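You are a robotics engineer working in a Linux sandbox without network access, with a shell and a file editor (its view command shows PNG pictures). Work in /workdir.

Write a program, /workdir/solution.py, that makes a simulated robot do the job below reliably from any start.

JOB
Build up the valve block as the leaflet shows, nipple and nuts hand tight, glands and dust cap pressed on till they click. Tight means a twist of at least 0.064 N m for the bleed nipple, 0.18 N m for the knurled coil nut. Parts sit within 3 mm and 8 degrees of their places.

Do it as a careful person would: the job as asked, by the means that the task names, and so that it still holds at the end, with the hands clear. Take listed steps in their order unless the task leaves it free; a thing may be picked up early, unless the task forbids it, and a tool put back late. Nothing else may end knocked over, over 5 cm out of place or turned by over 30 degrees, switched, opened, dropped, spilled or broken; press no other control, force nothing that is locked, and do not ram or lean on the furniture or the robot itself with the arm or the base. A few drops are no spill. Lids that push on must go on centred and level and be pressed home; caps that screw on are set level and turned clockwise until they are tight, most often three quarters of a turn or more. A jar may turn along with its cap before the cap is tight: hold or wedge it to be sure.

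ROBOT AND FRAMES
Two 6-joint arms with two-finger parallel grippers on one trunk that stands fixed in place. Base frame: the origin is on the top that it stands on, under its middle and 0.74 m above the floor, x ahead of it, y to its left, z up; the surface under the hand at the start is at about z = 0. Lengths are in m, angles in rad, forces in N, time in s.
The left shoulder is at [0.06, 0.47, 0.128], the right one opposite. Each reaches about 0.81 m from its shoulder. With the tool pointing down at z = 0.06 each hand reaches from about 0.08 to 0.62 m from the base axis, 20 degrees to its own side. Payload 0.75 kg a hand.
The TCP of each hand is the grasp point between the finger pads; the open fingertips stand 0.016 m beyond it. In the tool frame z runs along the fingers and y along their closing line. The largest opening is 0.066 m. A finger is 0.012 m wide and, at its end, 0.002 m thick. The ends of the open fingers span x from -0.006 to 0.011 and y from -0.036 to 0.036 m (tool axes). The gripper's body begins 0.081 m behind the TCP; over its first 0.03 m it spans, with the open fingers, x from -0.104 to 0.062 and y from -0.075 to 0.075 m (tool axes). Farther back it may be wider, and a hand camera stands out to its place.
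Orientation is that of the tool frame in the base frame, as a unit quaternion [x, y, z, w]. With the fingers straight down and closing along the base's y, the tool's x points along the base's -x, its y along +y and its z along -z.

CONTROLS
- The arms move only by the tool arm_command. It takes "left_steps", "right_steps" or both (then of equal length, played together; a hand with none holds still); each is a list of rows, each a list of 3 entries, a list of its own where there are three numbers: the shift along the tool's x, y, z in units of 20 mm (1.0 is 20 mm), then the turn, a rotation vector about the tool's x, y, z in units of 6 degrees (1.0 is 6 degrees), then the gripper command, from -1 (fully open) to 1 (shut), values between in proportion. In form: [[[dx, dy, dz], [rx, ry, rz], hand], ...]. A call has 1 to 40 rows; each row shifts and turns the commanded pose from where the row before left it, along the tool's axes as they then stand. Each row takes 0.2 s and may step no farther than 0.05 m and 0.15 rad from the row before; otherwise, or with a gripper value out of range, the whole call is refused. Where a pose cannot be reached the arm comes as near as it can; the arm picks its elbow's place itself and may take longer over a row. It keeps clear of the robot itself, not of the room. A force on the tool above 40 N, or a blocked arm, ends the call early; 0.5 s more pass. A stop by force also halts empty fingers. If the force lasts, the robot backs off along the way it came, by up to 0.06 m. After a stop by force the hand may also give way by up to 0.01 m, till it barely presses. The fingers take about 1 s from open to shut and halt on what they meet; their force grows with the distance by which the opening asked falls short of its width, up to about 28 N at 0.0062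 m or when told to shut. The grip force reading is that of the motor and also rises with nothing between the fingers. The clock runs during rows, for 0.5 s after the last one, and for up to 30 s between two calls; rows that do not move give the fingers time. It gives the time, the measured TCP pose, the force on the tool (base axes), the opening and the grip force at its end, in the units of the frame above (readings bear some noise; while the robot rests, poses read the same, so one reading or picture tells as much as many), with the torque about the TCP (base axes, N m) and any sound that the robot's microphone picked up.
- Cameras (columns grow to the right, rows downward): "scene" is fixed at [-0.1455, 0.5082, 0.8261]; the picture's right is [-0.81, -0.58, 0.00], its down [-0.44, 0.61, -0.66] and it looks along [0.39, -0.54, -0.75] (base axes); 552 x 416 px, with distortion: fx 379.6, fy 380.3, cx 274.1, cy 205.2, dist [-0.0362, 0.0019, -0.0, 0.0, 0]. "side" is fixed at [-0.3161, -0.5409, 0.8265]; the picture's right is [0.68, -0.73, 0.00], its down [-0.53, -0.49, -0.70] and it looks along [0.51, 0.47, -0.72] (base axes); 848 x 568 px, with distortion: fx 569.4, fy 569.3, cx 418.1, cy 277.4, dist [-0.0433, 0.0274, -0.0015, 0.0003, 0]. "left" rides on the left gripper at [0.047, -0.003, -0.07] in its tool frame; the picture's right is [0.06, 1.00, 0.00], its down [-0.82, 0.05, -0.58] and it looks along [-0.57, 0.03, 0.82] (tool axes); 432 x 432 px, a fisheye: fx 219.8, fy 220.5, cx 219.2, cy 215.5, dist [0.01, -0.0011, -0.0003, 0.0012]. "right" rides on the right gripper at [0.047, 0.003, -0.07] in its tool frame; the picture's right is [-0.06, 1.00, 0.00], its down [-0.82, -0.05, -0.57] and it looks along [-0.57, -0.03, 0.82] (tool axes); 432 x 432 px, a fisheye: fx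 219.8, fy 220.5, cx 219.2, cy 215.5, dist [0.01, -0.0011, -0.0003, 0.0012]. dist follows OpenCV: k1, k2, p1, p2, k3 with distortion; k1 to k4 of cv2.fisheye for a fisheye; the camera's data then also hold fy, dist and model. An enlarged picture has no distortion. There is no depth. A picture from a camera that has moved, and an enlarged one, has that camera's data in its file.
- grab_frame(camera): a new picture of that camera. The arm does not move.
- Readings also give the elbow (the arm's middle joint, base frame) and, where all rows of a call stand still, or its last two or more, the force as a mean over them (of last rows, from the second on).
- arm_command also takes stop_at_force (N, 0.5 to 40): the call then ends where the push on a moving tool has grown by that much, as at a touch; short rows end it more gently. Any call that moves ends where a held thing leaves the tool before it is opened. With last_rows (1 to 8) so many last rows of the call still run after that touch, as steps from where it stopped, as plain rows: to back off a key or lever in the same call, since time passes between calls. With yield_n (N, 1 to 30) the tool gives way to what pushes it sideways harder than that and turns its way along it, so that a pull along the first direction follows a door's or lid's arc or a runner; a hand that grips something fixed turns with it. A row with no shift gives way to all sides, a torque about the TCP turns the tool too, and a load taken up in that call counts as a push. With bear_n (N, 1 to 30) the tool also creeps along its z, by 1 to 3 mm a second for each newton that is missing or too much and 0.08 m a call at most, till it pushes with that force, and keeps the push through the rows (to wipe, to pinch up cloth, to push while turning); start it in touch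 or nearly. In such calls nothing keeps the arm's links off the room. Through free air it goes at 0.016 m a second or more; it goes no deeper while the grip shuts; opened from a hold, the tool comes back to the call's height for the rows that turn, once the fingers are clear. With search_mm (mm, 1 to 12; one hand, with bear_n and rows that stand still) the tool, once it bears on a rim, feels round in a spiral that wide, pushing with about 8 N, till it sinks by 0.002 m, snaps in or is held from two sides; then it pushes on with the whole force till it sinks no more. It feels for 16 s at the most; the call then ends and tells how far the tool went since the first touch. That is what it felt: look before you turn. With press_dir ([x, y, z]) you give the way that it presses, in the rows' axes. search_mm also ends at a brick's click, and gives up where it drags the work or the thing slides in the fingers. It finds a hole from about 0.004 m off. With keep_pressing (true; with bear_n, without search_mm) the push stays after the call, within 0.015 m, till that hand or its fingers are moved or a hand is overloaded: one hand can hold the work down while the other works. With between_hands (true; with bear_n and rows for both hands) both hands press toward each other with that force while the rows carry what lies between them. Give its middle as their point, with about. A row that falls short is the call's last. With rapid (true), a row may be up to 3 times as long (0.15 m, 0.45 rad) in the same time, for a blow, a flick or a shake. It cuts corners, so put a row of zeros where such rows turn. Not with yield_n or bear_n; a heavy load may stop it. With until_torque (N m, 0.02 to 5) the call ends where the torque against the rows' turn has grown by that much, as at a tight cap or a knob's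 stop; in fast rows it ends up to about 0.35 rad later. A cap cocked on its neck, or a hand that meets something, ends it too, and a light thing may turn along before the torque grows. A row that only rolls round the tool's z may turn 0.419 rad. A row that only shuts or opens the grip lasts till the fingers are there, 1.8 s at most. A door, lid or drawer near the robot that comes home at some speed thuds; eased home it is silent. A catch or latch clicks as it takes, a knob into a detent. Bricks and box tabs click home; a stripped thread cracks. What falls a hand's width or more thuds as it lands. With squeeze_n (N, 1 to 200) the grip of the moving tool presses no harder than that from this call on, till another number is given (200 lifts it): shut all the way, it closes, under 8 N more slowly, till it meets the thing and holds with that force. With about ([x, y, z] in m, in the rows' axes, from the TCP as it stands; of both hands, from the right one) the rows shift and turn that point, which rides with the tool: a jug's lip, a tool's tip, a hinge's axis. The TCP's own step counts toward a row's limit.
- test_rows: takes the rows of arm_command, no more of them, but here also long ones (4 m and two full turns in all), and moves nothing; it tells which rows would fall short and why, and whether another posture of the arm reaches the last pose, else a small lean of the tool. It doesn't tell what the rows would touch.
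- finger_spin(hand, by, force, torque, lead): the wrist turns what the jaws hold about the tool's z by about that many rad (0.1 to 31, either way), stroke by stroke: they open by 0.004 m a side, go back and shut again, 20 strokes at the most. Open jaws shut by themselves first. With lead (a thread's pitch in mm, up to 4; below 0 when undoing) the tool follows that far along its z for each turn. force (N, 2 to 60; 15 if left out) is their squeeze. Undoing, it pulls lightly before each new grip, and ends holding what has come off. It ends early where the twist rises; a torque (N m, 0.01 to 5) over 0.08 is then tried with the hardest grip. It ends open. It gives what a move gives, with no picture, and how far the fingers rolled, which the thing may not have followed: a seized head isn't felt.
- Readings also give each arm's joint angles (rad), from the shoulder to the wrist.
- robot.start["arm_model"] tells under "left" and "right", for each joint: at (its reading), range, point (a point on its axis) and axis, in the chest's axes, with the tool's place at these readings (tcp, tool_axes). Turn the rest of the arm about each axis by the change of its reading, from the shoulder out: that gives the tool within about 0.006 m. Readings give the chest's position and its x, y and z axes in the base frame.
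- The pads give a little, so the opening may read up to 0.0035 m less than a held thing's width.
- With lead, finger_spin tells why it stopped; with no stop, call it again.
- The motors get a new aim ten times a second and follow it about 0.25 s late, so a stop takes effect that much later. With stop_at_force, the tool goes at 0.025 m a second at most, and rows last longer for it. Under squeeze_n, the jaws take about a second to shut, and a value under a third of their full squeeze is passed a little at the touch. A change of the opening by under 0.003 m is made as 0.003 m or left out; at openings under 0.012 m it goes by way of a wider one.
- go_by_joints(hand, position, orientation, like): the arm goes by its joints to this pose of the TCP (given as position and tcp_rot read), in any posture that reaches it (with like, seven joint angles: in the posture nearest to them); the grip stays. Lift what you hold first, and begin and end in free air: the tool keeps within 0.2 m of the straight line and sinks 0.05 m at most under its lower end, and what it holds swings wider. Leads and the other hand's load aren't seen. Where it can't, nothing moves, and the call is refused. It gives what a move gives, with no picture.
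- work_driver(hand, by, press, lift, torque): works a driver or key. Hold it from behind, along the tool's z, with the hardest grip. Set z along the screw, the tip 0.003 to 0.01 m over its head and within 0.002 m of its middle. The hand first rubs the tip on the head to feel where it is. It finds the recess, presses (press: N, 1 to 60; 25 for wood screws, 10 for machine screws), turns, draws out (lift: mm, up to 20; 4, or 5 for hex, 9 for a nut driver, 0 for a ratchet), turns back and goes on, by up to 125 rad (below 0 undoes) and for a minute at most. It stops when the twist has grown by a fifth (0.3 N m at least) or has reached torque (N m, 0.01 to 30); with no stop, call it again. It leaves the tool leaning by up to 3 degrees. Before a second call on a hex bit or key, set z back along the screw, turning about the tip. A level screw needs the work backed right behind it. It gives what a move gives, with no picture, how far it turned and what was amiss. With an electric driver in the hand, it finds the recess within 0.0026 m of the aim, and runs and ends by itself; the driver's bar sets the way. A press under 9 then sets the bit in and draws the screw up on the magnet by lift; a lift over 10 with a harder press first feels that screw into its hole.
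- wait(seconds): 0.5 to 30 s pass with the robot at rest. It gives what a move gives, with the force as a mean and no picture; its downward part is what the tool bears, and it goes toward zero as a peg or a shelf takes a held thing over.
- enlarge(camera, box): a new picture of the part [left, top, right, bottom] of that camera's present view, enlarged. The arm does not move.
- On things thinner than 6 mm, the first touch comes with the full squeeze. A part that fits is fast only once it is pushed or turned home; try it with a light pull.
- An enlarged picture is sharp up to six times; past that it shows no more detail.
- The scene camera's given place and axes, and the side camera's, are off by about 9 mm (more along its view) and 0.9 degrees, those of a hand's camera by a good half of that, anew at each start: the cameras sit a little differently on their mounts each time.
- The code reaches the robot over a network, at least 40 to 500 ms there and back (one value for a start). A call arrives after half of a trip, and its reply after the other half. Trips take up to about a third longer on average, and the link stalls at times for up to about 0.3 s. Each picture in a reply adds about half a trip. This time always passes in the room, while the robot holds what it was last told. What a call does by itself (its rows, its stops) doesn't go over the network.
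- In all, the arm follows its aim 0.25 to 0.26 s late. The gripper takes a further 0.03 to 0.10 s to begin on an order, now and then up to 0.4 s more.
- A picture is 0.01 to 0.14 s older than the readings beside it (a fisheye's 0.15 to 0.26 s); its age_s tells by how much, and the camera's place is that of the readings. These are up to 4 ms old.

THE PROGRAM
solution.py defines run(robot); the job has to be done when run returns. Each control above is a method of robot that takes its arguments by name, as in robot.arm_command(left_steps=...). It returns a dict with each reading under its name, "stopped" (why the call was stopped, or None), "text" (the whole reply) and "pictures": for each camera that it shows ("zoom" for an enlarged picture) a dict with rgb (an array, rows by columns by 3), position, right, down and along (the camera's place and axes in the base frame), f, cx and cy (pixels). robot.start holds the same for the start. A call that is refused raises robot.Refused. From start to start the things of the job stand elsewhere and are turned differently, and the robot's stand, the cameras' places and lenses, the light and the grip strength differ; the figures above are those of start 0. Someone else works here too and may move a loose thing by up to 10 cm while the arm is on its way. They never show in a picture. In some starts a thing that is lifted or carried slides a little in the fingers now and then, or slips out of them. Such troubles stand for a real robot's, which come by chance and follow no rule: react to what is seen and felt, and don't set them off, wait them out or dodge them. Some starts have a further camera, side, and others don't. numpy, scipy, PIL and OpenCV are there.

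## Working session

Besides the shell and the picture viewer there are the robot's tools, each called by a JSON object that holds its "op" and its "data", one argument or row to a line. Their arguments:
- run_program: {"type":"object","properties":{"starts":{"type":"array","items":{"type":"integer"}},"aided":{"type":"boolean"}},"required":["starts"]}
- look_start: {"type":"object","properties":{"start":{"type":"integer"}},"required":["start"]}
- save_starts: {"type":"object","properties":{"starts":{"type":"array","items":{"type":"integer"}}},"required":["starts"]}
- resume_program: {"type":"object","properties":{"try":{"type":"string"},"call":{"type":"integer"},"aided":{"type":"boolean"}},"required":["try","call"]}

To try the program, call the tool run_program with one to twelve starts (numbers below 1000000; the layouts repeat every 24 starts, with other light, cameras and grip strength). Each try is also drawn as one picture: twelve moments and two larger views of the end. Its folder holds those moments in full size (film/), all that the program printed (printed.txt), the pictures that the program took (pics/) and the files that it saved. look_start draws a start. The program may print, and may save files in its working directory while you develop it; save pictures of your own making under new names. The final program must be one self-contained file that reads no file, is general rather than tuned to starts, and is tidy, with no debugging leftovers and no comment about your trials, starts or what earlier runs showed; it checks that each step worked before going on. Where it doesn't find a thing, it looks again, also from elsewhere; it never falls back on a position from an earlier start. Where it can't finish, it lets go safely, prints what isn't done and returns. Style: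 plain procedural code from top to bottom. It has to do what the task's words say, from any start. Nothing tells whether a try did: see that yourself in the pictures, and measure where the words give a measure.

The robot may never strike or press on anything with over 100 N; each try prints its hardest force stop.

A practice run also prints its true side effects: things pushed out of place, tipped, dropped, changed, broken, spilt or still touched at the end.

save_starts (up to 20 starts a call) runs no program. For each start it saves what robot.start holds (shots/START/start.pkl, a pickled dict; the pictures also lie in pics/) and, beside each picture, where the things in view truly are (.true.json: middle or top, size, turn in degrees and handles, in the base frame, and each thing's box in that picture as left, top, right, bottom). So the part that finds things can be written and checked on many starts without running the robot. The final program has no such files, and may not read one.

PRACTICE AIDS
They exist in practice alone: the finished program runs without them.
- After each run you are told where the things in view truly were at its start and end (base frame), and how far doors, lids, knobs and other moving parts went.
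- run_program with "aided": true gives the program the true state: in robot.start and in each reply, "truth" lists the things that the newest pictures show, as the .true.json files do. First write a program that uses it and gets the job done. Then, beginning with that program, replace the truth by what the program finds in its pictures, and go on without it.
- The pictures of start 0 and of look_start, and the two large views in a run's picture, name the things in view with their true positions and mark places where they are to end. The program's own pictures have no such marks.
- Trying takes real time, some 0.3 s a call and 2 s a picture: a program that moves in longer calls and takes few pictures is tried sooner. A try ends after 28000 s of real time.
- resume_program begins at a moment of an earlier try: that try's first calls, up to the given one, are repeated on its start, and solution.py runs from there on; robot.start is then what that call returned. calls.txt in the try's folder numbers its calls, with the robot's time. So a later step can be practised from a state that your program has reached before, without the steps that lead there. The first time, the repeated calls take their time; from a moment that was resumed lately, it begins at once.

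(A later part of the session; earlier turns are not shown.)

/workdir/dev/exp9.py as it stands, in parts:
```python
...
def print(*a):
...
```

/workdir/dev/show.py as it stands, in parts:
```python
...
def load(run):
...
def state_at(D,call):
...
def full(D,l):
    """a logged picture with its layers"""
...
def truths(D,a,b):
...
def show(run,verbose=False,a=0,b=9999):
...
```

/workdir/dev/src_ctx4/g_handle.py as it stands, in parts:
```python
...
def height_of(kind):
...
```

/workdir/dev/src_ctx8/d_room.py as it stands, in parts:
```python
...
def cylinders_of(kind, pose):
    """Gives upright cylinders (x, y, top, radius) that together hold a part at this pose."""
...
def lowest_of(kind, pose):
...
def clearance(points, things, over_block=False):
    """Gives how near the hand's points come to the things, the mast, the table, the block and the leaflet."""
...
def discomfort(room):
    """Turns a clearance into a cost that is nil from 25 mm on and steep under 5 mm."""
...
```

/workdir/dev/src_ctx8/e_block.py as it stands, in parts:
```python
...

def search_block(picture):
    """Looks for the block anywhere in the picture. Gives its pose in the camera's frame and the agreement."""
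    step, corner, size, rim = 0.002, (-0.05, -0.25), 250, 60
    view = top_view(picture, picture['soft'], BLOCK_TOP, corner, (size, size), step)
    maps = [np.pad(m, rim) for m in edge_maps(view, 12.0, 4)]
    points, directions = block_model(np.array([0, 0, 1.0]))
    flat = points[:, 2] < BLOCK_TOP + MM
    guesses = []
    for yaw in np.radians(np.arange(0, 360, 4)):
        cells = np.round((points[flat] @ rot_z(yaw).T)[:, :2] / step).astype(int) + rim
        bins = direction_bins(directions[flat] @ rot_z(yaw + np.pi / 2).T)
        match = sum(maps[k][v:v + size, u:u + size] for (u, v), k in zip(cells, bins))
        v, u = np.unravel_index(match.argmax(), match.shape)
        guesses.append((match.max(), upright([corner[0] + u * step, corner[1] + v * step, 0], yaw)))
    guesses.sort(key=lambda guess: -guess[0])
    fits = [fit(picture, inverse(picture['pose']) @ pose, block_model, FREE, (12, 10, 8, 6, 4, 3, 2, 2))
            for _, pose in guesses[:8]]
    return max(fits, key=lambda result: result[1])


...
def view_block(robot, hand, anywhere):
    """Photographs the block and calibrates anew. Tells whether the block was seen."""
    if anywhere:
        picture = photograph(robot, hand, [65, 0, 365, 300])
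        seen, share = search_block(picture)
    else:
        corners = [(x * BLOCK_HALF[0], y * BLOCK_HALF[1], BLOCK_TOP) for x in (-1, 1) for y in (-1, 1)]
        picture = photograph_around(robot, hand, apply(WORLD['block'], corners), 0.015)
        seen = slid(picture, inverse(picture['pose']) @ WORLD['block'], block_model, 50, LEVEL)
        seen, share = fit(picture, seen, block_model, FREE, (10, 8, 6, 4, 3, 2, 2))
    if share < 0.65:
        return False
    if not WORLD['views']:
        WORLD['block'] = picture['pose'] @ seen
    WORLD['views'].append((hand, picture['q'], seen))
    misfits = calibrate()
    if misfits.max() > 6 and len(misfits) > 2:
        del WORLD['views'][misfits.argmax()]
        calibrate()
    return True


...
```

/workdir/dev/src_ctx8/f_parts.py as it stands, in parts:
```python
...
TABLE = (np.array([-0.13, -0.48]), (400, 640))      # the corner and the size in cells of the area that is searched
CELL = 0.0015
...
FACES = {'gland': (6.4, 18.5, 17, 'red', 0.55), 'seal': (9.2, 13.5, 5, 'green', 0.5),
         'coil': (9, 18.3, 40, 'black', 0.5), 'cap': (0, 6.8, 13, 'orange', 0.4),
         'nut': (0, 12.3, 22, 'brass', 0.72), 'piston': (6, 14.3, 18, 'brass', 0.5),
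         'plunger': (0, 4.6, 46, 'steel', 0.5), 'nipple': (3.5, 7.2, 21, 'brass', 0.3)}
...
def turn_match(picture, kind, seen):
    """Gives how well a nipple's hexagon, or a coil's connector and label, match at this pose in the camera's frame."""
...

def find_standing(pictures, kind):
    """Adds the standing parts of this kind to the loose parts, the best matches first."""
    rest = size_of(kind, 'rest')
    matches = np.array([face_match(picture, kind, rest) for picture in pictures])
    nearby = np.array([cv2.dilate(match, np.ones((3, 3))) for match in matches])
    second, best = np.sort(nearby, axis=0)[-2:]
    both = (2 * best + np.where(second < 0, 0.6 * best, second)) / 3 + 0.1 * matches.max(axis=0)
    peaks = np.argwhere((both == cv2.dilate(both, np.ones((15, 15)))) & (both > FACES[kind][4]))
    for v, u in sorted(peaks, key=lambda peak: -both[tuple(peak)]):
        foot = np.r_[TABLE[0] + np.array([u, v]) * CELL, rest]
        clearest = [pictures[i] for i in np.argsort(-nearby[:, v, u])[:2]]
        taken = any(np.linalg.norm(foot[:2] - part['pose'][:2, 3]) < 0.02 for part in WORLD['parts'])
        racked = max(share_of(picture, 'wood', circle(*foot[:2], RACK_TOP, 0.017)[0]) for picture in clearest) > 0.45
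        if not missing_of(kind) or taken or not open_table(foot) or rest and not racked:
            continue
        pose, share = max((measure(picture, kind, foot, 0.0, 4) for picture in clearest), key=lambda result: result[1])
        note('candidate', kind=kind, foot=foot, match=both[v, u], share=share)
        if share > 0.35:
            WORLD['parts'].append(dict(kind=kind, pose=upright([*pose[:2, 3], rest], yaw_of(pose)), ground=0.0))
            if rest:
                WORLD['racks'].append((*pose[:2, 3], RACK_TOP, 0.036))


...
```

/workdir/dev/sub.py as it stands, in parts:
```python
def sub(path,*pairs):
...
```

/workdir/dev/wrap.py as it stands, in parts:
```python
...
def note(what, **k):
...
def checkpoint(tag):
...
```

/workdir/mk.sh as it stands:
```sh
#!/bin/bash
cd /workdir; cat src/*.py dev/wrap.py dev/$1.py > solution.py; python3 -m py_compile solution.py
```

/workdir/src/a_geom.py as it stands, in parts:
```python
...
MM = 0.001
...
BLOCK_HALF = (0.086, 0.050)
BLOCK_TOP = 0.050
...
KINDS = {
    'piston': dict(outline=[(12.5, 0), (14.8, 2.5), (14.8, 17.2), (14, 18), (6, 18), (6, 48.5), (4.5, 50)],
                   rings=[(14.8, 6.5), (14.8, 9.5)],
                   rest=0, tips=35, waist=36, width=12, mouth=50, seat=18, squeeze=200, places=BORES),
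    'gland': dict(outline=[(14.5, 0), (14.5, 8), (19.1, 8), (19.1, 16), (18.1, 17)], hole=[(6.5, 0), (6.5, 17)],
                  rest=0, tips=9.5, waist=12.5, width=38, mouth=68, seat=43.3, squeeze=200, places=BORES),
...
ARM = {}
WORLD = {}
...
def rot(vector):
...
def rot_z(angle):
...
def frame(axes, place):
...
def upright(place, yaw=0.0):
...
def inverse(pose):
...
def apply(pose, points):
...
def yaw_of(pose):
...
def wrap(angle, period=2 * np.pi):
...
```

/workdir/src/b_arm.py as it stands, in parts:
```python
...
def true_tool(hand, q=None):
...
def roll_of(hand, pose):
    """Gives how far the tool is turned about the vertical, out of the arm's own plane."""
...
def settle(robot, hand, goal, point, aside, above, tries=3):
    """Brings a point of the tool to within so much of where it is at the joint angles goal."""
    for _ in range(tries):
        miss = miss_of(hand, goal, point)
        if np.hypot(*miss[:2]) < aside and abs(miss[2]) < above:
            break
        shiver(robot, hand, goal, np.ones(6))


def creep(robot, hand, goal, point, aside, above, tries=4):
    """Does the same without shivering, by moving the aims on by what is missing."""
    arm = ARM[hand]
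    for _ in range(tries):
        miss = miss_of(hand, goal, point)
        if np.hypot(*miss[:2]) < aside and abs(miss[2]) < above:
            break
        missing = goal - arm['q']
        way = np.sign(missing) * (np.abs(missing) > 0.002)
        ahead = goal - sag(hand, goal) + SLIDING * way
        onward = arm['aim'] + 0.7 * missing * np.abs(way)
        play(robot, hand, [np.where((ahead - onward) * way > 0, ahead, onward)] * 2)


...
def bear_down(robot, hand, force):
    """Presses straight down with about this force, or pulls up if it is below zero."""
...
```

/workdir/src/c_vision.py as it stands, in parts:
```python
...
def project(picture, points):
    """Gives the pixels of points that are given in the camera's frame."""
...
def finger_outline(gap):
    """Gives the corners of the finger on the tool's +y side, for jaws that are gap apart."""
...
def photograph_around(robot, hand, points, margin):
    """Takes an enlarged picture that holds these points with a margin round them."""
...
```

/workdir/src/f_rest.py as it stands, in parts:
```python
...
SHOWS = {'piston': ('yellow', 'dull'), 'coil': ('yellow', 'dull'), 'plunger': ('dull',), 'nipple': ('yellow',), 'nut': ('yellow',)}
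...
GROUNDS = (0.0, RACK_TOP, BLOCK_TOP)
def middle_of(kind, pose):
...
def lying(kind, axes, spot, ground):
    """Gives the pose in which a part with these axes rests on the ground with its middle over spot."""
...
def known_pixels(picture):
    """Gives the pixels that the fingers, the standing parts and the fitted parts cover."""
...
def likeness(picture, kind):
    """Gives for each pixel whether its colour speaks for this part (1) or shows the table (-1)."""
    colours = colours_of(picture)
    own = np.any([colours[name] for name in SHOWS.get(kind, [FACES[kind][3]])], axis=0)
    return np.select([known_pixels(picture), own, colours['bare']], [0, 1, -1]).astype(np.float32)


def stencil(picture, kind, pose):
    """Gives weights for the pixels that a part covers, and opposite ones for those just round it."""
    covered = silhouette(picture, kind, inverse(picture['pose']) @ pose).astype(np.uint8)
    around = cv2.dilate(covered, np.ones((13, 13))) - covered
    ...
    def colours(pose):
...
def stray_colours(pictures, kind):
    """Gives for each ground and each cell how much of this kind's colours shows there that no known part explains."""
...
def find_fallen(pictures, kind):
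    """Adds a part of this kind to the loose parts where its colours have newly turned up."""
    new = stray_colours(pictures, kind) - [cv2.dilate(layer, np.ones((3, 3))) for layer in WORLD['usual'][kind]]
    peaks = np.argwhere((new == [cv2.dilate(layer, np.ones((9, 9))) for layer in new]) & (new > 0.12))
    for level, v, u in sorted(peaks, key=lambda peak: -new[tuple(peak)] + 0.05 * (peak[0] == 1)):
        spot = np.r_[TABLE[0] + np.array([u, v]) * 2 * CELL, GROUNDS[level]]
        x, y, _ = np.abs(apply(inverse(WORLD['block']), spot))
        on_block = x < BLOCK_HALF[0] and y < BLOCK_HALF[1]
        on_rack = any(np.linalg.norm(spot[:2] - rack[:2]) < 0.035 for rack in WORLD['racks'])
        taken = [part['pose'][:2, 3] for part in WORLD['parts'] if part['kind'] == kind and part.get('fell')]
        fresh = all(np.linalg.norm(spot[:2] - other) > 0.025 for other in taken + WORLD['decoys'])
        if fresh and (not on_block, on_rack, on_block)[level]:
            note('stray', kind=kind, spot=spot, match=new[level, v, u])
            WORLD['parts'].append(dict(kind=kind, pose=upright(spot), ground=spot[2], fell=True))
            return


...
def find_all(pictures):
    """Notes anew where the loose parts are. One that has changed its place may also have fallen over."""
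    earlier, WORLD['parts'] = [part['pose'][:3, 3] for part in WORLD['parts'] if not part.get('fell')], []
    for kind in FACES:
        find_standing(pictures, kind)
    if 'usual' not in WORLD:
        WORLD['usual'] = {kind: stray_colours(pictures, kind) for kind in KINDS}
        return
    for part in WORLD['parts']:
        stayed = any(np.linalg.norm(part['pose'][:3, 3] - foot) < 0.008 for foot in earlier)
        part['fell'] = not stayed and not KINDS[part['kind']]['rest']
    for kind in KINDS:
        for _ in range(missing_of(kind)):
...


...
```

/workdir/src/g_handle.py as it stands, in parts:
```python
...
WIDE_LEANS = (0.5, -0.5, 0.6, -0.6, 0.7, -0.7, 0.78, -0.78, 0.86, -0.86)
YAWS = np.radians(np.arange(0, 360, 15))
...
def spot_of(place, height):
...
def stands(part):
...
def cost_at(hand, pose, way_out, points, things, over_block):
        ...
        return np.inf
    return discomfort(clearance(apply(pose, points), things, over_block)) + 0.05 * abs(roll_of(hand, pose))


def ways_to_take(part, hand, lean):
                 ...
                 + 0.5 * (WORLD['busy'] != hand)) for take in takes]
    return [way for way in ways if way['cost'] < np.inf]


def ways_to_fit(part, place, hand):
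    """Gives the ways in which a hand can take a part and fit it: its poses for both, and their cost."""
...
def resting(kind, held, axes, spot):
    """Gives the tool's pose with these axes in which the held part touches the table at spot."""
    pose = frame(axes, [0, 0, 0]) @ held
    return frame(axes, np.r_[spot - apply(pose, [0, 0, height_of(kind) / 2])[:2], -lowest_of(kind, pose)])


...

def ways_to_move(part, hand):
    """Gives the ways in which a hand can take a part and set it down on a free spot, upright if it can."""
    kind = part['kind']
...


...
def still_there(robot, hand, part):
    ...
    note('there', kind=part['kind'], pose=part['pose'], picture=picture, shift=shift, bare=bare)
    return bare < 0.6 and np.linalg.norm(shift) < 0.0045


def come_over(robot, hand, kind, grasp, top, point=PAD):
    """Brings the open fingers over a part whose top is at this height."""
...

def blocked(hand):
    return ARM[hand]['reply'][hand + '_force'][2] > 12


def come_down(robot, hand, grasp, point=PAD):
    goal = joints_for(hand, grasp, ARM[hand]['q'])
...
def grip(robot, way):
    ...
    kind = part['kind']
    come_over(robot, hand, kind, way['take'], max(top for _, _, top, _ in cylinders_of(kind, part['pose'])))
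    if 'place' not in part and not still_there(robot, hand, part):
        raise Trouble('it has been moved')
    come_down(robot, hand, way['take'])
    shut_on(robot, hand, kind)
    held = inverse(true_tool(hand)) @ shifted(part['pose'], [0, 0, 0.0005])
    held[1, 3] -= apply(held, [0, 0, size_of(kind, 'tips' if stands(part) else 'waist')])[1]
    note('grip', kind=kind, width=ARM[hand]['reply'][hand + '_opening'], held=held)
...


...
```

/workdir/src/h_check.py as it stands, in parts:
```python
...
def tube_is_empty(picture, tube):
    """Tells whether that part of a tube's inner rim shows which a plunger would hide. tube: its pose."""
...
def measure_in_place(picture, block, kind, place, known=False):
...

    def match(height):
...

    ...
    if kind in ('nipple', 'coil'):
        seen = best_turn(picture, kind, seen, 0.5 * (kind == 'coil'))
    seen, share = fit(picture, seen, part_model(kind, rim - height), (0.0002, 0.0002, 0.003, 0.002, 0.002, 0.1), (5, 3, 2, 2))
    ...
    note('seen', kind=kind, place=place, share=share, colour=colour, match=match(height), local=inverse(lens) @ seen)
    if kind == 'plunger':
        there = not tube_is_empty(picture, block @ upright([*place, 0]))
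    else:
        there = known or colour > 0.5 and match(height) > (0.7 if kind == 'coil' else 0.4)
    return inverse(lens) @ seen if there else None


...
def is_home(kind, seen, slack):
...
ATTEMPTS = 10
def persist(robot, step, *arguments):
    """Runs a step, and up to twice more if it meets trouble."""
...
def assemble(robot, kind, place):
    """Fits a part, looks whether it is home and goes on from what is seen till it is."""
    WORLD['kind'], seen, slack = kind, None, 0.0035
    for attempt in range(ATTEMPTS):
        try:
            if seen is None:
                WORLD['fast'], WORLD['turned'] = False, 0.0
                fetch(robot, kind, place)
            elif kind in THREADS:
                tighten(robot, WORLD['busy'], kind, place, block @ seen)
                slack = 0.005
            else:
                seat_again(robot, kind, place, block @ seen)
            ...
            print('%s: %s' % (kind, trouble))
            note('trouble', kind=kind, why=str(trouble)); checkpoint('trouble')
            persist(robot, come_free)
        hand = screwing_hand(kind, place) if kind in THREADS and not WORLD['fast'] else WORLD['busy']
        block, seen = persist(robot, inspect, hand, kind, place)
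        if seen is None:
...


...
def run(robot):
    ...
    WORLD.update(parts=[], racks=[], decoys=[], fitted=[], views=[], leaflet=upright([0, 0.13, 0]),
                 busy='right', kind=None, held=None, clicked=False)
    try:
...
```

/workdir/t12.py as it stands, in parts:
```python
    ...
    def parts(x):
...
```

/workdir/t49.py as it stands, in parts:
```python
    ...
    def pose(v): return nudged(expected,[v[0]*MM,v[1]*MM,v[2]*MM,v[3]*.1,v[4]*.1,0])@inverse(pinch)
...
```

View /workdir/v/a.png

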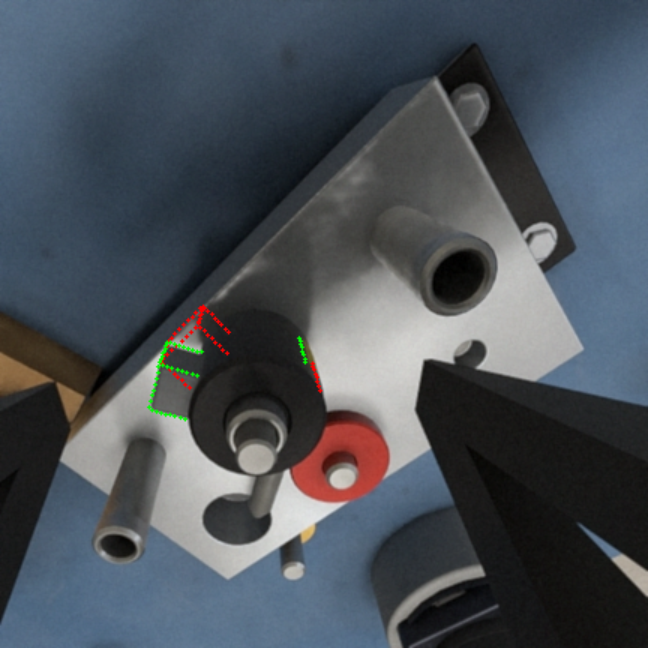

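```bash
cd /workdir; cat > t71.py <<'E'
import sys,os; sys.path.insert(0,'dev')
from show import *
import glob
turns=np.arange(-180,180,1.5)
R=[]
for d in sorted(glob.glob('runs/018*'))+sorted(glob.glob('runs/021*')):
    if not os.path.exists(d+'/log.pkl'): continue
    D=load(d[5:]); state_at(D,100)
    for l in D['log']:
        if l['what']=='after' and l['kind']=='coil':
            WORLD['fitted']=l['fitted']; spot=spot_of(l['place'],0)
            T=[t for t in truths(D,l['call']-3,l['call']) if t['kind']=='coil' and np.hypot(*(t['centre'][:2]-spot[:2]))<.015 and abs(t['centre'][2]-.075)<.004]
            if not T: continue
            true=np.degrees(wrap(np.radians(T[0]['yaw'])-np.sign(yaw_of(WORLD['block']))*np.pi/2))
            p=full(D,l); seen=inverse(p['pose'])@l['block']@upright([*l['place'],.055])
            m=np.array([turn_match(p,'coil',seen@upright([0,0,0],np.radians(t))) for t in turns])
            near=abs(turns-true)<6; eye=inverse(seen)[:3,3]
            R.append((d[5:],l['call'],('coil',l['place']) in l['fitted'],true,turns[near][m[near].argmax()],m[near].max(),turns[~near][m[~near].argmax()],m[~near].max(),np.degrees(np.arctan2(eye[1],eye[0]))))
for r in sorted(R,key=lambda r:r[5]-r[7])[:22]: print('%s %d %d true %.0f near %.0f %.2f far %.0f %.2f eye %.0f'%r)
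print(len(R))
E
python3 t71.py
```

```text
018_start27 895 1 true -2 near -4 0.69 far 51 0.73 eye 90
018_start25 1053 1 true 1 near 2 0.86 far -82 0.89 eye 65
018_start27 771 1 true 1 near 0 1.15 far -6 1.15 eye -101
018_start29 808 1 true 0 near 4 1.17 far 6 1.16 eye -103
018_start30 1070 1 true -2 near -3 0.98 far -84 0.82 eye 68
018_start33 1123 1 true -1 near -2 0.95 far -88 0.78 eye 62
018_start32 1089 1 true -2 near -3 1.01 far -90 0.82 eye 59
018_start31 649 0 true 3 near 8 0.91 far -158 0.71 eye -6
018_start31 958 1 true -1 near -3 0.97 far 12 0.75 eye 166
021_start52 600 0 true 31 near 28 1.28 far 22 1.04 eye 49
018_start25 632 0 true 2 near 3 0.88 far -159 0.63 eye -16
018_start25 667 0 true 2 near 3 1.06 far 75 0.79 eye -18
018_start29 649 0 true 3 near 6 1.04 far 70 0.77 eye -10
018_start32 838 1 true -3 near -4 1.17 far 3 0.89 eye -143
018_start25 703 0 true 3 near 4 1.83 far -3 1.55 eye -89
018_start31 681 0 true 1 near 0 0.98 far -24 0.69 eye 11
018_start32 593 0 true -1 near 2 1.06 far 6 0.73 eye -21
018_start34 725 0 true 2 near 2 0.96 far -4 0.62 eye 8
018_start27 582 0 true 3 near 0 1.17 far -3 0.82 eye 129
018_start31 1077 1 true 0 near 0 1.11 far 26 0.75 eye 167
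018_start29 942 1 true 0 near 3 0.79 far 6 0.43 eye 93
018_start27 614 0 true 1 near 2 0.98 far 8 0.61 eye 174
54
```

```bash
cd /workdir; cat > t72.py <<'E'
import sys,os,glob; sys.path.insert(0,'dev')
from show import *
R={}; C={}
for d in sorted(glob.glob('runs/018*'))+sorted(glob.glob('runs/021*')):
    if not os.path.exists(d+'/log.pkl'): continue
    D=load(d[5:]); state_at(D,100)
    for l in D['log']:
        if l['what']=='seen':
            k=l['kind']; spot=spot_of(l['place'],0)
            T=[t for t in truths(D,l['call']-3,l['call']) if t['kind']==k and np.hypot(*(t['centre'][:2]-spot[:2]))<.012 and t.get('tilt',0)<10]
            if k=='nut' and l['colour']>.9 and l['share']>.6: T=[1]
            if (k,l['place']) in l['fitted']: continue
            if T or l['colour']>.5 and l['match']>.4: R.setdefault((k,bool(T)),[]).append((l['share'],l['match'],l['colour']))
        if l['what']=='candidate' and l['kind'] in('nipple','plunger'):
            T=[t for t in truths(D,l['call']-30,l['call']) if t['kind']==l['kind'] and np.hypot(*(t['centre'][:2]-l['foot'][:2]))<.015 and t.get('tilt',0)<10 and t['centre'][2]<.04]
            C.setdefault((l['kind'],bool(T)),[]).append(l['share'])
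np.set_printoptions(precision=2)
for k in sorted(R):
    a=np.array(R[k]); print(k,len(a),'share',np.sort(a[:,0])[:3] if k[1] else np.sort(a[:,0])[-3:],'match',np.sort(a[:,1])[:3] if k[1] else np.sort(a[:,1])[-3:])
for k in sorted(C): print(k,len(C[k]),np.percentile(C[k],[0,5,25,50,75,95,100]))
E
python3 t72.py
```

```text
('cap', True) 11 share [0.74 0.76 0.77] match [1.29 1.3  1.31]
('coil', False) 9 share [0.28 0.67 0.74] match [0.57 1.18 1.23]
('coil', True) 28 share [0.5  0.51 0.54] match [1.16 1.18 1.18]
('gland', True) 25 share [0.64 0.66 0.66] match [1.43 1.43 1.44]
('nipple', True) 22 share [0.64 0.65 0.66] match [0.67 0.88 1.  ]
('nut', True) 58 share [0.66 0.74 0.74] match [1.18 1.19 1.2 ]
('piston', False) 10 share [0.31 0.31 0.32] match [0.72 0.73 0.77]
('piston', True) 24 share [0.67 0.71 0.72] match [0.99 1.   1.05]
('plunger', False) 15 share [0.34 0.36 0.37] match [0.66 0.68 0.69]
('plunger', True) 32 share [0.51 0.6  0.61] match [0.4  0.48 0.85]
('seal', False) 11 share [0.43 0.46 0.47] match [1.14 1.16 1.16]
('seal', True) 32 share [0.37 0.43 0.43] match [0.62 0.86 0.88]
('nipple', False) 31 [0.35 0.37 0.41 0.46 0.53 0.66 0.85]
('nipple', True) 44 [0.43 0.57 0.72 0.81 0.87 0.9  0.92]
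('plunger', False) 2 [0.61 0.61 0.61 0.62 0.62 0.62 0.62]
('plunger', True) 325 [0.5  0.57 0.65 0.7  0.76 0.86 0.95]
```

```bash
cd /workdir; cat > ed1.py <<'E'
from dev.sub import *
sub('src/b_arm.py',
"""        if np.hypot(*miss[:2]) < aside and abs(miss[2]) < above:
            break
        missing = goal - arm['q']""",
"""        if np.hypot(*miss[:2]) < aside and abs(miss[2]) < above or blocked(hand) and miss[2] > 0:
            break
        missing = goal - arm['q']""",
'''def creep(robot''','''def blocked(hand):
    return ARM[hand]['reply'][hand + '_force'][2] > 12


def creep(robot''')
sub('src/g_handle.py',
'''def blocked(hand):
    return ARM[hand]['reply'][hand + '_force'][2] > 12


''','',
"""    pose = frame(axes, [0, 0, 0]) @ held
    return frame(axes, np.r_[spot - apply(pose, [0, 0, height_of(kind) / 2])[:2], -lowest_of(kind, pose)])""",
"""    pose = frame(axes, [0, 0, 0]) @ held
    lowest = min(lowest_of(kind, pose), (finger_outline(0) @ axes[2]).min() - MM)
    return frame(axes, np.r_[spot - middle_of(kind, pose)[:2], -lowest])""",
"""    return bare < 0.6 and np.linalg.norm(shift) < 0.0045""",
"""    return bare < 0.6 and np.linalg.norm(shift) < (0.0045 if stands(part) else 0.01)""",
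"""    come_over(robot, hand, kind, way['take'], max(top for _, _, top, _ in cylinders_of(kind, part['pose'])))
""","""    top = max(top for _, _, top, _ in cylinders_of(kind, part['pose']))
    come_over(robot, hand, kind, way['take'], top)
""",
"""    come_down(robot, hand, way['take'])
    shut_on""","""    come_down(robot, hand, way['take'])
    if top < part['ground'] + 0.008:
        bear_down(robot, hand, 5)
    shut_on""",
"""def ways_to_move(part, hand):""",
'''def cost_of_taking_again(kind, hand, pose):
    """Gives how awkward it is to take a part that has been laid down, at a lean that brings it upright."""
    part = dict(kind=kind, pose=pose, ground=0.0)
    costs = [way['cost'] for lean in WIDE_LEANS[-4:] for way in ways_to_take(part, hand, lean) if way['held'][2, 2] < -0.5]
    return min(costs + [8])


def ways_to_move(part, hand):''',
"""    return [way for way in ways if way['cost'] < np.inf]


def plan(""","""    ways, further = [way for way in ways if way['cost'] < np.inf], {}
    for way in ways:
        laid = way['put'] @ way['held']
        if abs(laid[2, 2]) < 0.5:
            yaw = np.round(np.arctan2(laid[1, 2], laid[0, 2]) / YAWS[2]) * YAWS[2]
            if (yaw, *way['spot']) not in further:
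                laid = lying(kind, rot_z(yaw) @ rot([0, np.pi / 2, 0]), way['spot'], 0)
                further[yaw, *way['spot']] = cost_of_taking_again(kind, hand, laid)
            way['cost'] += further[yaw, *way['spot']]
    return ways


def plan(""")
sub('src/h_check.py',"0.5 * (kind == 'coil'))","0.15 * (kind == 'coil'))",
"""    if kind == 'plunger':
        there = not tube_is_empty(picture, block @ upright([*place, 0]))
    else:
        there = known or colour > 0.5 and match(height) > (0.7 if kind == 'coil' else 0.4)
    return inverse(lens) @ seen if there else None""",
"""    if kind == 'plunger':
        there = not tube_is_empty(picture, block @ upright([*place, 0]))
    else:
        there = colour > 0.5 and match(height) > (0.7 if kind == 'coil' else 0.4)
    return inverse(lens) @ seen if known or there and share > (0.25 if kind == 'seal' else 0.39) else None""")
E
python3 ed1.py; python3 --version; grep -n "def sub" -A8 dev/sub.py
```

```text
Python 3.13.15
1:def sub(path,*pairs):
2-    s=open(path).read()
3-    for a,b in zip(pairs[::2],pairs[1::2]):
4-        assert s.count(a)==1,(path,a,s.count(a))
5-        s=s.replace(a,b)
6-    open(path,'w').write(s)
7-def cut(path,a,b,new):
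8-    s=open(path).read(); i=s.index(a); j=s.index(b,i) if b else len(s)
9-    open(path,'w').write(s[:i]+new+s[j:])
```

```bash
cd /workdir; cat > ed2.py <<'E'
from dev.sub import *
sub('src/g_handle.py',
"""    return discomfort(clearance(apply(pose, points), things, over_block)) + 0.05 * abs(roll_of(hand, pose))""",
"""    room = clearance(apply(pose, points), things, over_block)
    return discomfort(room) + 0.05 * abs(roll_of(hand, pose)) if room > -0.008 else np.inf""")
sub('src/f_rest.py',
"""    own = np.any([colours[name] for name in SHOWS.get(kind, [FACES[kind][3]])], axis=0)
    return np.select([known_pixels(picture), own, colours['bare']], [0, 1, -1]).astype(np.float32)""",
"""    own = np.any([colours[name] for name in SHOWS.get(kind, [FACES[kind][3]])], axis=0)
    top = np.zeros_like(picture['fingers'])
    pixels = np.clip(project(picture, apply(inverse(picture['pose']), block_corners())), -9000, 9000)
    cv2.fillConvexPoly(top, cv2.convexHull(pixels.astype(np.int32)), 1)
    top = colours['steel'] & (top > 0)
    cases = [known_pixels(picture), top & ~colours['yellow'], own, colours['bare']]
    return np.select(cases, [0, -1 * (kind not in ('piston', 'plunger')), 1, -1]).astype(np.float32)""",
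'''speaks for this part (1) or shows the table (-1)."""''','''speaks for this part (1) or shows the table or the block (-1)."""''',
"""    for level, v, u in sorted(peaks, key=lambda peak: -new[tuple(peak)] + 0.05 * (peak[0] == 1)):
        spot = np.r_[TABLE[0] + np.array([u, v]) * 2 * CELL, GROUNDS[level]]
""","""    spots = np.c_[TABLE[0] + peaks[:, :0:-1] * 2 * CELL, np.array(GROUNDS)[peaks[:, 0]]]
    doubts = 0.05 * (peaks[:, 0] == 1) + 0.3 * (spots[:, 0] < -0.06) + np.linalg.norm(spots - WORLD['lost'], axis=1) / 2
    for i in np.argsort(doubts - new[tuple(peaks.T)]):
        (level, v, u), spot = peaks[i], spots[i]
""",
"""    earlier, WORLD['parts'] = [part['pose'][:3, 3] for part in WORLD['parts'] if not part.get('fell')], []
    for kind in FACES:
        find_standing(pictures, kind)
    if 'usual' not in WORLD:
        WORLD['usual'] = {kind: stray_colours(pictures, kind) for kind in KINDS}
        return
    for part in WORLD['parts']:
        stayed = any(np.linalg.norm(part['pose'][:3, 3] - foot) < 0.008 for foot in earlier)
        part['fell'] = not stayed and not KINDS[part['kind']]['rest']
""","""    earlier, WORLD['parts'] = [part['pose'][:3, 3] for part in WORLD['parts'] if not part.get('fell')], []
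    for kind in FACES:
        find_standing(pictures, kind, earlier if 'usual' in WORLD else None)
    if 'usual' not in WORLD:
        WORLD['usual'] = {kind: stray_colours(pictures, kind) for kind in KINDS}
        return
""")
sub('src/f_parts.py',
'''def find_standing(pictures, kind):
    """Adds the standing parts of this kind to the loose parts, the best matches first."""''',
'''def find_standing(pictures, kind, earlier):
    """Adds the standing parts of this kind to the loose parts. earlier: where parts stood when last looked for."""''',
"""        if share > 0.35:
            WORLD['parts'].append(dict(kind=kind, pose=upright([*pose[:2, 3], rest], yaw_of(pose)), ground=0.0))
""","""        foot = np.r_[pose[:2, 3], rest]
        new = earlier is not None and all(np.linalg.norm(foot - other) > 0.008 for other in earlier)
        if share > (0.62 if new and kind in ('nipple', 'plunger') else 0.35):
            WORLD['parts'].append(dict(kind=kind, pose=upright(foot, yaw_of(pose)), ground=0.0, fell=new and not rest))
""")
sub('src/e_block.py',
"""        corners = [(x * BLOCK_HALF[0], y * BLOCK_HALF[1], BLOCK_TOP) for x in (-1, 1) for y in (-1, 1)]
        picture = photograph_around(robot, hand, apply(WORLD['block'], corners), 0.015)""",
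"""        picture = photograph_around(robot, hand, block_corners(), 0.015)""",
'''def search_block(''','''def block_corners():
    return apply(WORLD['block'], [(x * BLOCK_HALF[0], y * BLOCK_HALF[1], BLOCK_TOP) for x in (-1, 1) for y in (-1, 1)])


def search_block(''')
sub('src/h_check.py',
"""    WORLD['kind'], seen, slack = kind, None, 0.0035
    for attempt in range(ATTEMPTS):
        try:
            if seen is None:
                WORLD['fast'], WORLD['turned'] = False, 0.0
""","""    WORLD['kind'], seen, slack, troubles = kind, None, 0.0035, 0
    for attempt in range(ATTEMPTS):
        try:
            if seen is None:
                WORLD['fast'], WORLD['turned'], troubles = False, 0.0, 0
""",
"""            note('trouble', kind=kind, why=str(trouble)); checkpoint('trouble')
            persist(robot, come_free)
        hand =""","""            note('trouble', kind=kind, why=str(trouble)); checkpoint('trouble')
            WORLD['lost'], troubles = true_tool(WORLD['busy'])[:3, 3] * [1, 1, 0], troubles + (seen is not None)
            persist(robot, come_free)
        hand =""",
"""        if seen is None:
            persist(robot, survey, attempt)
        elif is_home(kind, seen, slack):
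            WORLD['fitted'].append((kind, place))
            checkpoint(kind)
            return
""","""        if seen is not None and is_home(kind, seen, slack):
            WORLD['fitted'].append((kind, place))
            checkpoint(kind)
            return
        if seen is None or troubles > 1:
            seen = None
            persist(robot, survey, attempt)
""",
"busy='right', kind=None,","busy='right', lost=np.array([0.2, 0, 0]), kind=None,")
E
python3 ed2.py; cat t61.py | head -40; cat t57.py | head -30
```

```text
import sys,time; sys.path.insert(0,'/workdir/dev')
from show import *
import show
from multiprocessing import Pool
cv2.setNumThreads(1)
def one(n):
    D=load('017_start%d'%n); C={l['tag']:l['call'] for l in D['log'] if l['what']=='state'}; out=[]; N=[]
    show.note=lambda w,**k: N.append(dict(k,what=w))
    state_at(D,C['survey']); P0=[full(D,l) for l in D['log'] if l['what']=='survey' and l['call']<=C['survey']]
    t=time.time(); usual={k:stray_colours(P0,k) for k in KINDS}; out.append('s%d usual %.0fs  seal wood %s'%(n,time.time()-t,['%.2f'%max(share_of(p,'wood',circle(*q['pose'][:2,3],RACK_TOP,.016)[0]) for p in P0) for q in WORLD['parts'] if q['kind']=='seal']))
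    state_at(D,C['dropped']); P=[full(D,l) for l in D['log'] if l['what']=='survey' and l['call']>C['dropped']]; old=list(WORLD['parts']); WORLD.update(usual=usual,decoys=[])
    T=truths(D,C['dropped'],C['end']); T=[t for t in T if all(np.hypot(*(t['centre'][:2]-p['pose'][:2,3]))>.012 or t.get('tilt',0)>20 for p in old)]
    T+=[dict(kind='nut',centre=[x/1000,y/1000,.013]) for x,y in {0:[(160,-252)],7:[(390,318)],9:[(125,-153)],4:[(185,-168)]}.get(n,[])]
    for kind in KINDS:
        WORLD['parts']=list(old); N.clear()
        for _ in range(9): find_fallen(P,kind)
        s='  %-7s true %s | '%(kind,' '.join('(%.0f,%.0f,%.0f)'%tuple(np.array(t['centre'])*1000) for t in T if t['kind']==kind))
        for c in N:
            d,k=min([(np.hypot(*(t['centre'][:2]-c['spot'][:2])),t['kind']) for t in T])
            if (k==kind or d>.035) and s.count(';')<3: s+='%.2f g%.0f %s; '%(c['match'],c['spot'][2]*1000,('OK%.0f'%(d*1000) if k==kind else k) if d<.035 else '(%.0f,%.0f)'%tuple(c['spot'][:2]*1000))
        out.append(s)
    return out
if __name__=='__main__':
    for o in Pool(2).map(one,[int(a) for a in sys.argv[1:]] or (0,2,4,5,7,9),1): print('\n'.join(o))
import sys,time; sys.path.insert(0,'/workdir/dev')
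from show import *
import show
from mont import mont
from multiprocessing import Pool
cv2.setNumThreads(1)
F,S=pickle.load(open('fallen.pkl','rb'))
def one(i):
    f=F[i]; s=S[f['n']]; WORLD.clear(); WORLD.update(pickle.loads(pickle.dumps(s['world']))); t=f['truth']; c=np.array(t['centre']); R=[]
    show.note=lambda w,**k: R.extend(k['results'])
    WORLD['parts']=[p for p in WORLD['parts'] if np.hypot(*(p['pose'][:2,3]-c[:2]))>.012]
    P=[dict(p,soft=cv2.GaussianBlur(np.sqrt(p['rgb'].astype(np.float32))*16,(0,0),0.9)) for p in f['pictures']]
    ground=0 if c[2]<.028 else .0305 if f['kind']=='plunger' else .05
    t0=time.time(); pose,cv,ed=best_rest(P,f['kind'],c+np.random.default_rng(i).uniform(-.008,.008,3),ground)
    ims=[]
    for p in P:
        im=p['rgb'][...,::-1].copy(); seen=inverse(p['pose'])@pose
        for u,v in project(p,apply(seen,part_model(f['kind'],keyed=f['kind']=='coil')(inverse(seen)[:3,3])[0])): cv2.circle(im,(int(u),int(v)),1,(255,255,0),-1)
        im=im[66:366,66:366].copy(); cv2.putText(im,'%d t%.0f>%.0f'%(i,t.get('tilt',0),np.degrees(tilt_of(pose))),(3,24),0,.8,(0,255,255),2); ims.append(im)
    return '%2d s%d %-7s t%3.0f>%3.0f dz%+5.1f low%+5.1f %2.0fs | %s'%(i,f['n'],f['kind'],t.get('tilt',0),np.degrees(tilt_of(pose)),(middle_of(f['kind'],pose)[2]-c[2])*1000,(lowest_of(f['kind'],pose)-ground)*1000,time.time()-t0,
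        '  '.join('%3.0f:%.2f/%.2f'%(np.degrees(tilt_of(p)),a,b) for p,a,b in sorted(R,key=lambda r:-r[1]-.3*r[2])[:4])),ims,pose
if __name__=='__main__':
    I=[i for k in sys.argv[1].split(',') for i,f in enumerate(F) if f['kind']==k or k==str(i)]
    R=Pool(2).map(one,I,1)
    for r in R: print(r[0])
    mont([im for r in R for im in r[1]],8 if len(R)>6 else 4,220 if len(R)>6 else 400); pickle.dump({i:r[2] for i,r in zip(I,R)},open('rest.pkl','wb'))
```

```bash
cd /workdir; cat > t73.py <<'E'
import sys,time; sys.path.insert(0,'/workdir/dev')
from show import *
import show
from multiprocessing import Pool
cv2.setNumThreads(1)
def one(job):
    run,calls=job; D=load(run); out=[]; N=[]
    show.note=lambda w,**k: N.append(dict(k,what=w))
    c0=[l['call'] for l in D['log'] if l['what']=='state' and l['tag']=='survey'][0]
    state_at(D,c0); P0=[full(D,l) for l in D['log'] if l['what']=='survey' and l['call']<=c0]; usual={k:stray_colours(P0,k) for k in KINDS}
    for c in calls:
        tr=[l['call'] for l in D['log'] if l['what']=='state' and l['call']<c][-1]; state_at(D,tr)
        WORLD.update(usual=usual,decoys=[],lost=true_tool(WORLD['busy'])[:3,3]*[1,1,0]); kind=WORLD['kind']
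        P=[full(D,l) for l in D['log'] if l['what']=='survey' and tr<l['call']<=c]; N.clear(); t=time.time()
        find_all(P)
        out.append('%s %d %s %.0fs found %s\n     true %s'%(run,c,kind,time.time()-t,[((p['pose'][:3,3]*1000).round().astype(int).tolist(),'F'*bool(p.get('fell'))) for p in WORLD['parts'] if p['kind']==kind],[((np.array(t['centre'])*1000).round().astype(int).tolist(),t.get('tilt')) for t in truths(D,c-30,c) if t['kind']==kind]))
    return out
if __name__=='__main__':
    J=[('021_start37',[313,832]),('021_start36',[900,1378]),('021_start52',[298,514]),('021_start55',[242,497,642,690]),('021_start59',[1192,1248])]
    for o in Pool(2).map(one,J,1): print('\n'.join(o))
E
python3 t73.py
```

```text
021_start37 313 nipple 28s found [([260, 45, 0], 'F')]
     true [([254, 51, 7], 90)]
021_start37 832 coil 29s found [([30, -109, 0], ''), ([183, -350, 0], ''), ([197, 12, 50], 'F')]
     true [([32, -108, 20], 0), ([194, 15, 70], 0), ([190, -344, 20], 0)]
021_start36 900 nipple 29s found [([143, -39, 50], 'F')]
     true [([136, 45, 66], 0)]
021_start36 1378 nut 31s found [([160, 275, 0], ''), ([316, 154, 0], ''), ([143, -42, 50], 'F')]
     true [([319, 157, 11], 0)]
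021_start52 298 nipple 25s found [([255, 97, 21], '')]
     true [([253, 84, 37], 90)]
021_start52 514 plunger 28s found [([231, 160, 12], ''), ([241, 121, 12], ''), ([200, -72, 50], 'F')]
     true [([163, 10, 55], 90), ([228, 160, 35], 0), ([238, 121, 35], 0)]
021_start55 242 nipple 24s found [([81, -125, 21], '')]
     true [([77, -134, 46], 0)]
021_start55 497 nipple 30s found [([275, -270, 0], 'F')]
     true [([271, -268, 7], 90)]
021_start55 642 plunger 27s found [([72, -265, 12], ''), ([74, -228, 12], ''), ([-49, -90, 0], 'F')]
     true [([66, -267, 35], 0), ([68, -227, 35], 0), ([-50, -83, 5], 90)]
021_start55 690 plunger 26s found [([71, -266, 12], ''), ([73, -225, 12], ''), ([-46, -84, 0], 'F')]
     true [([66, -267, 35], 0), ([68, -227, 35], 0), ([-50, -83, 5], 90)]
021_start59 1192 coil 29s found [([45, -100, 0], ''), ([177, -347, 0], ''), ([365, -117, 0], 'F')]
     true [([49, -103, 20], 0), ([359, -111, 17], 90), ([181, -343, 20], 0)]
021_start59 1248 coil 22s found [([45, -101, 0], ''), ([178, -345, 0], ''), ([356, -75, 0], 'F')]
     true [([49, -103, 20], 0), ([350, -73, 17], 90), ([181, -343, 20], 0)]
```

```bash
cd /workdir; cp -r src dev/src_ctx9; ./mk.sh exp6; timeout 500 python3 dev/fake.py 0 2>&1 | tail -5
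```

```text
   nut right 0.50 lean 0.00 take 32 put 48 
     arc -2.6 2.6
   nut right 0.56 lean 0.00 take 78 put 50 
   nut right 0.56 lean 0.00 take 78 put 50 
     arc -2.6 2.6
```

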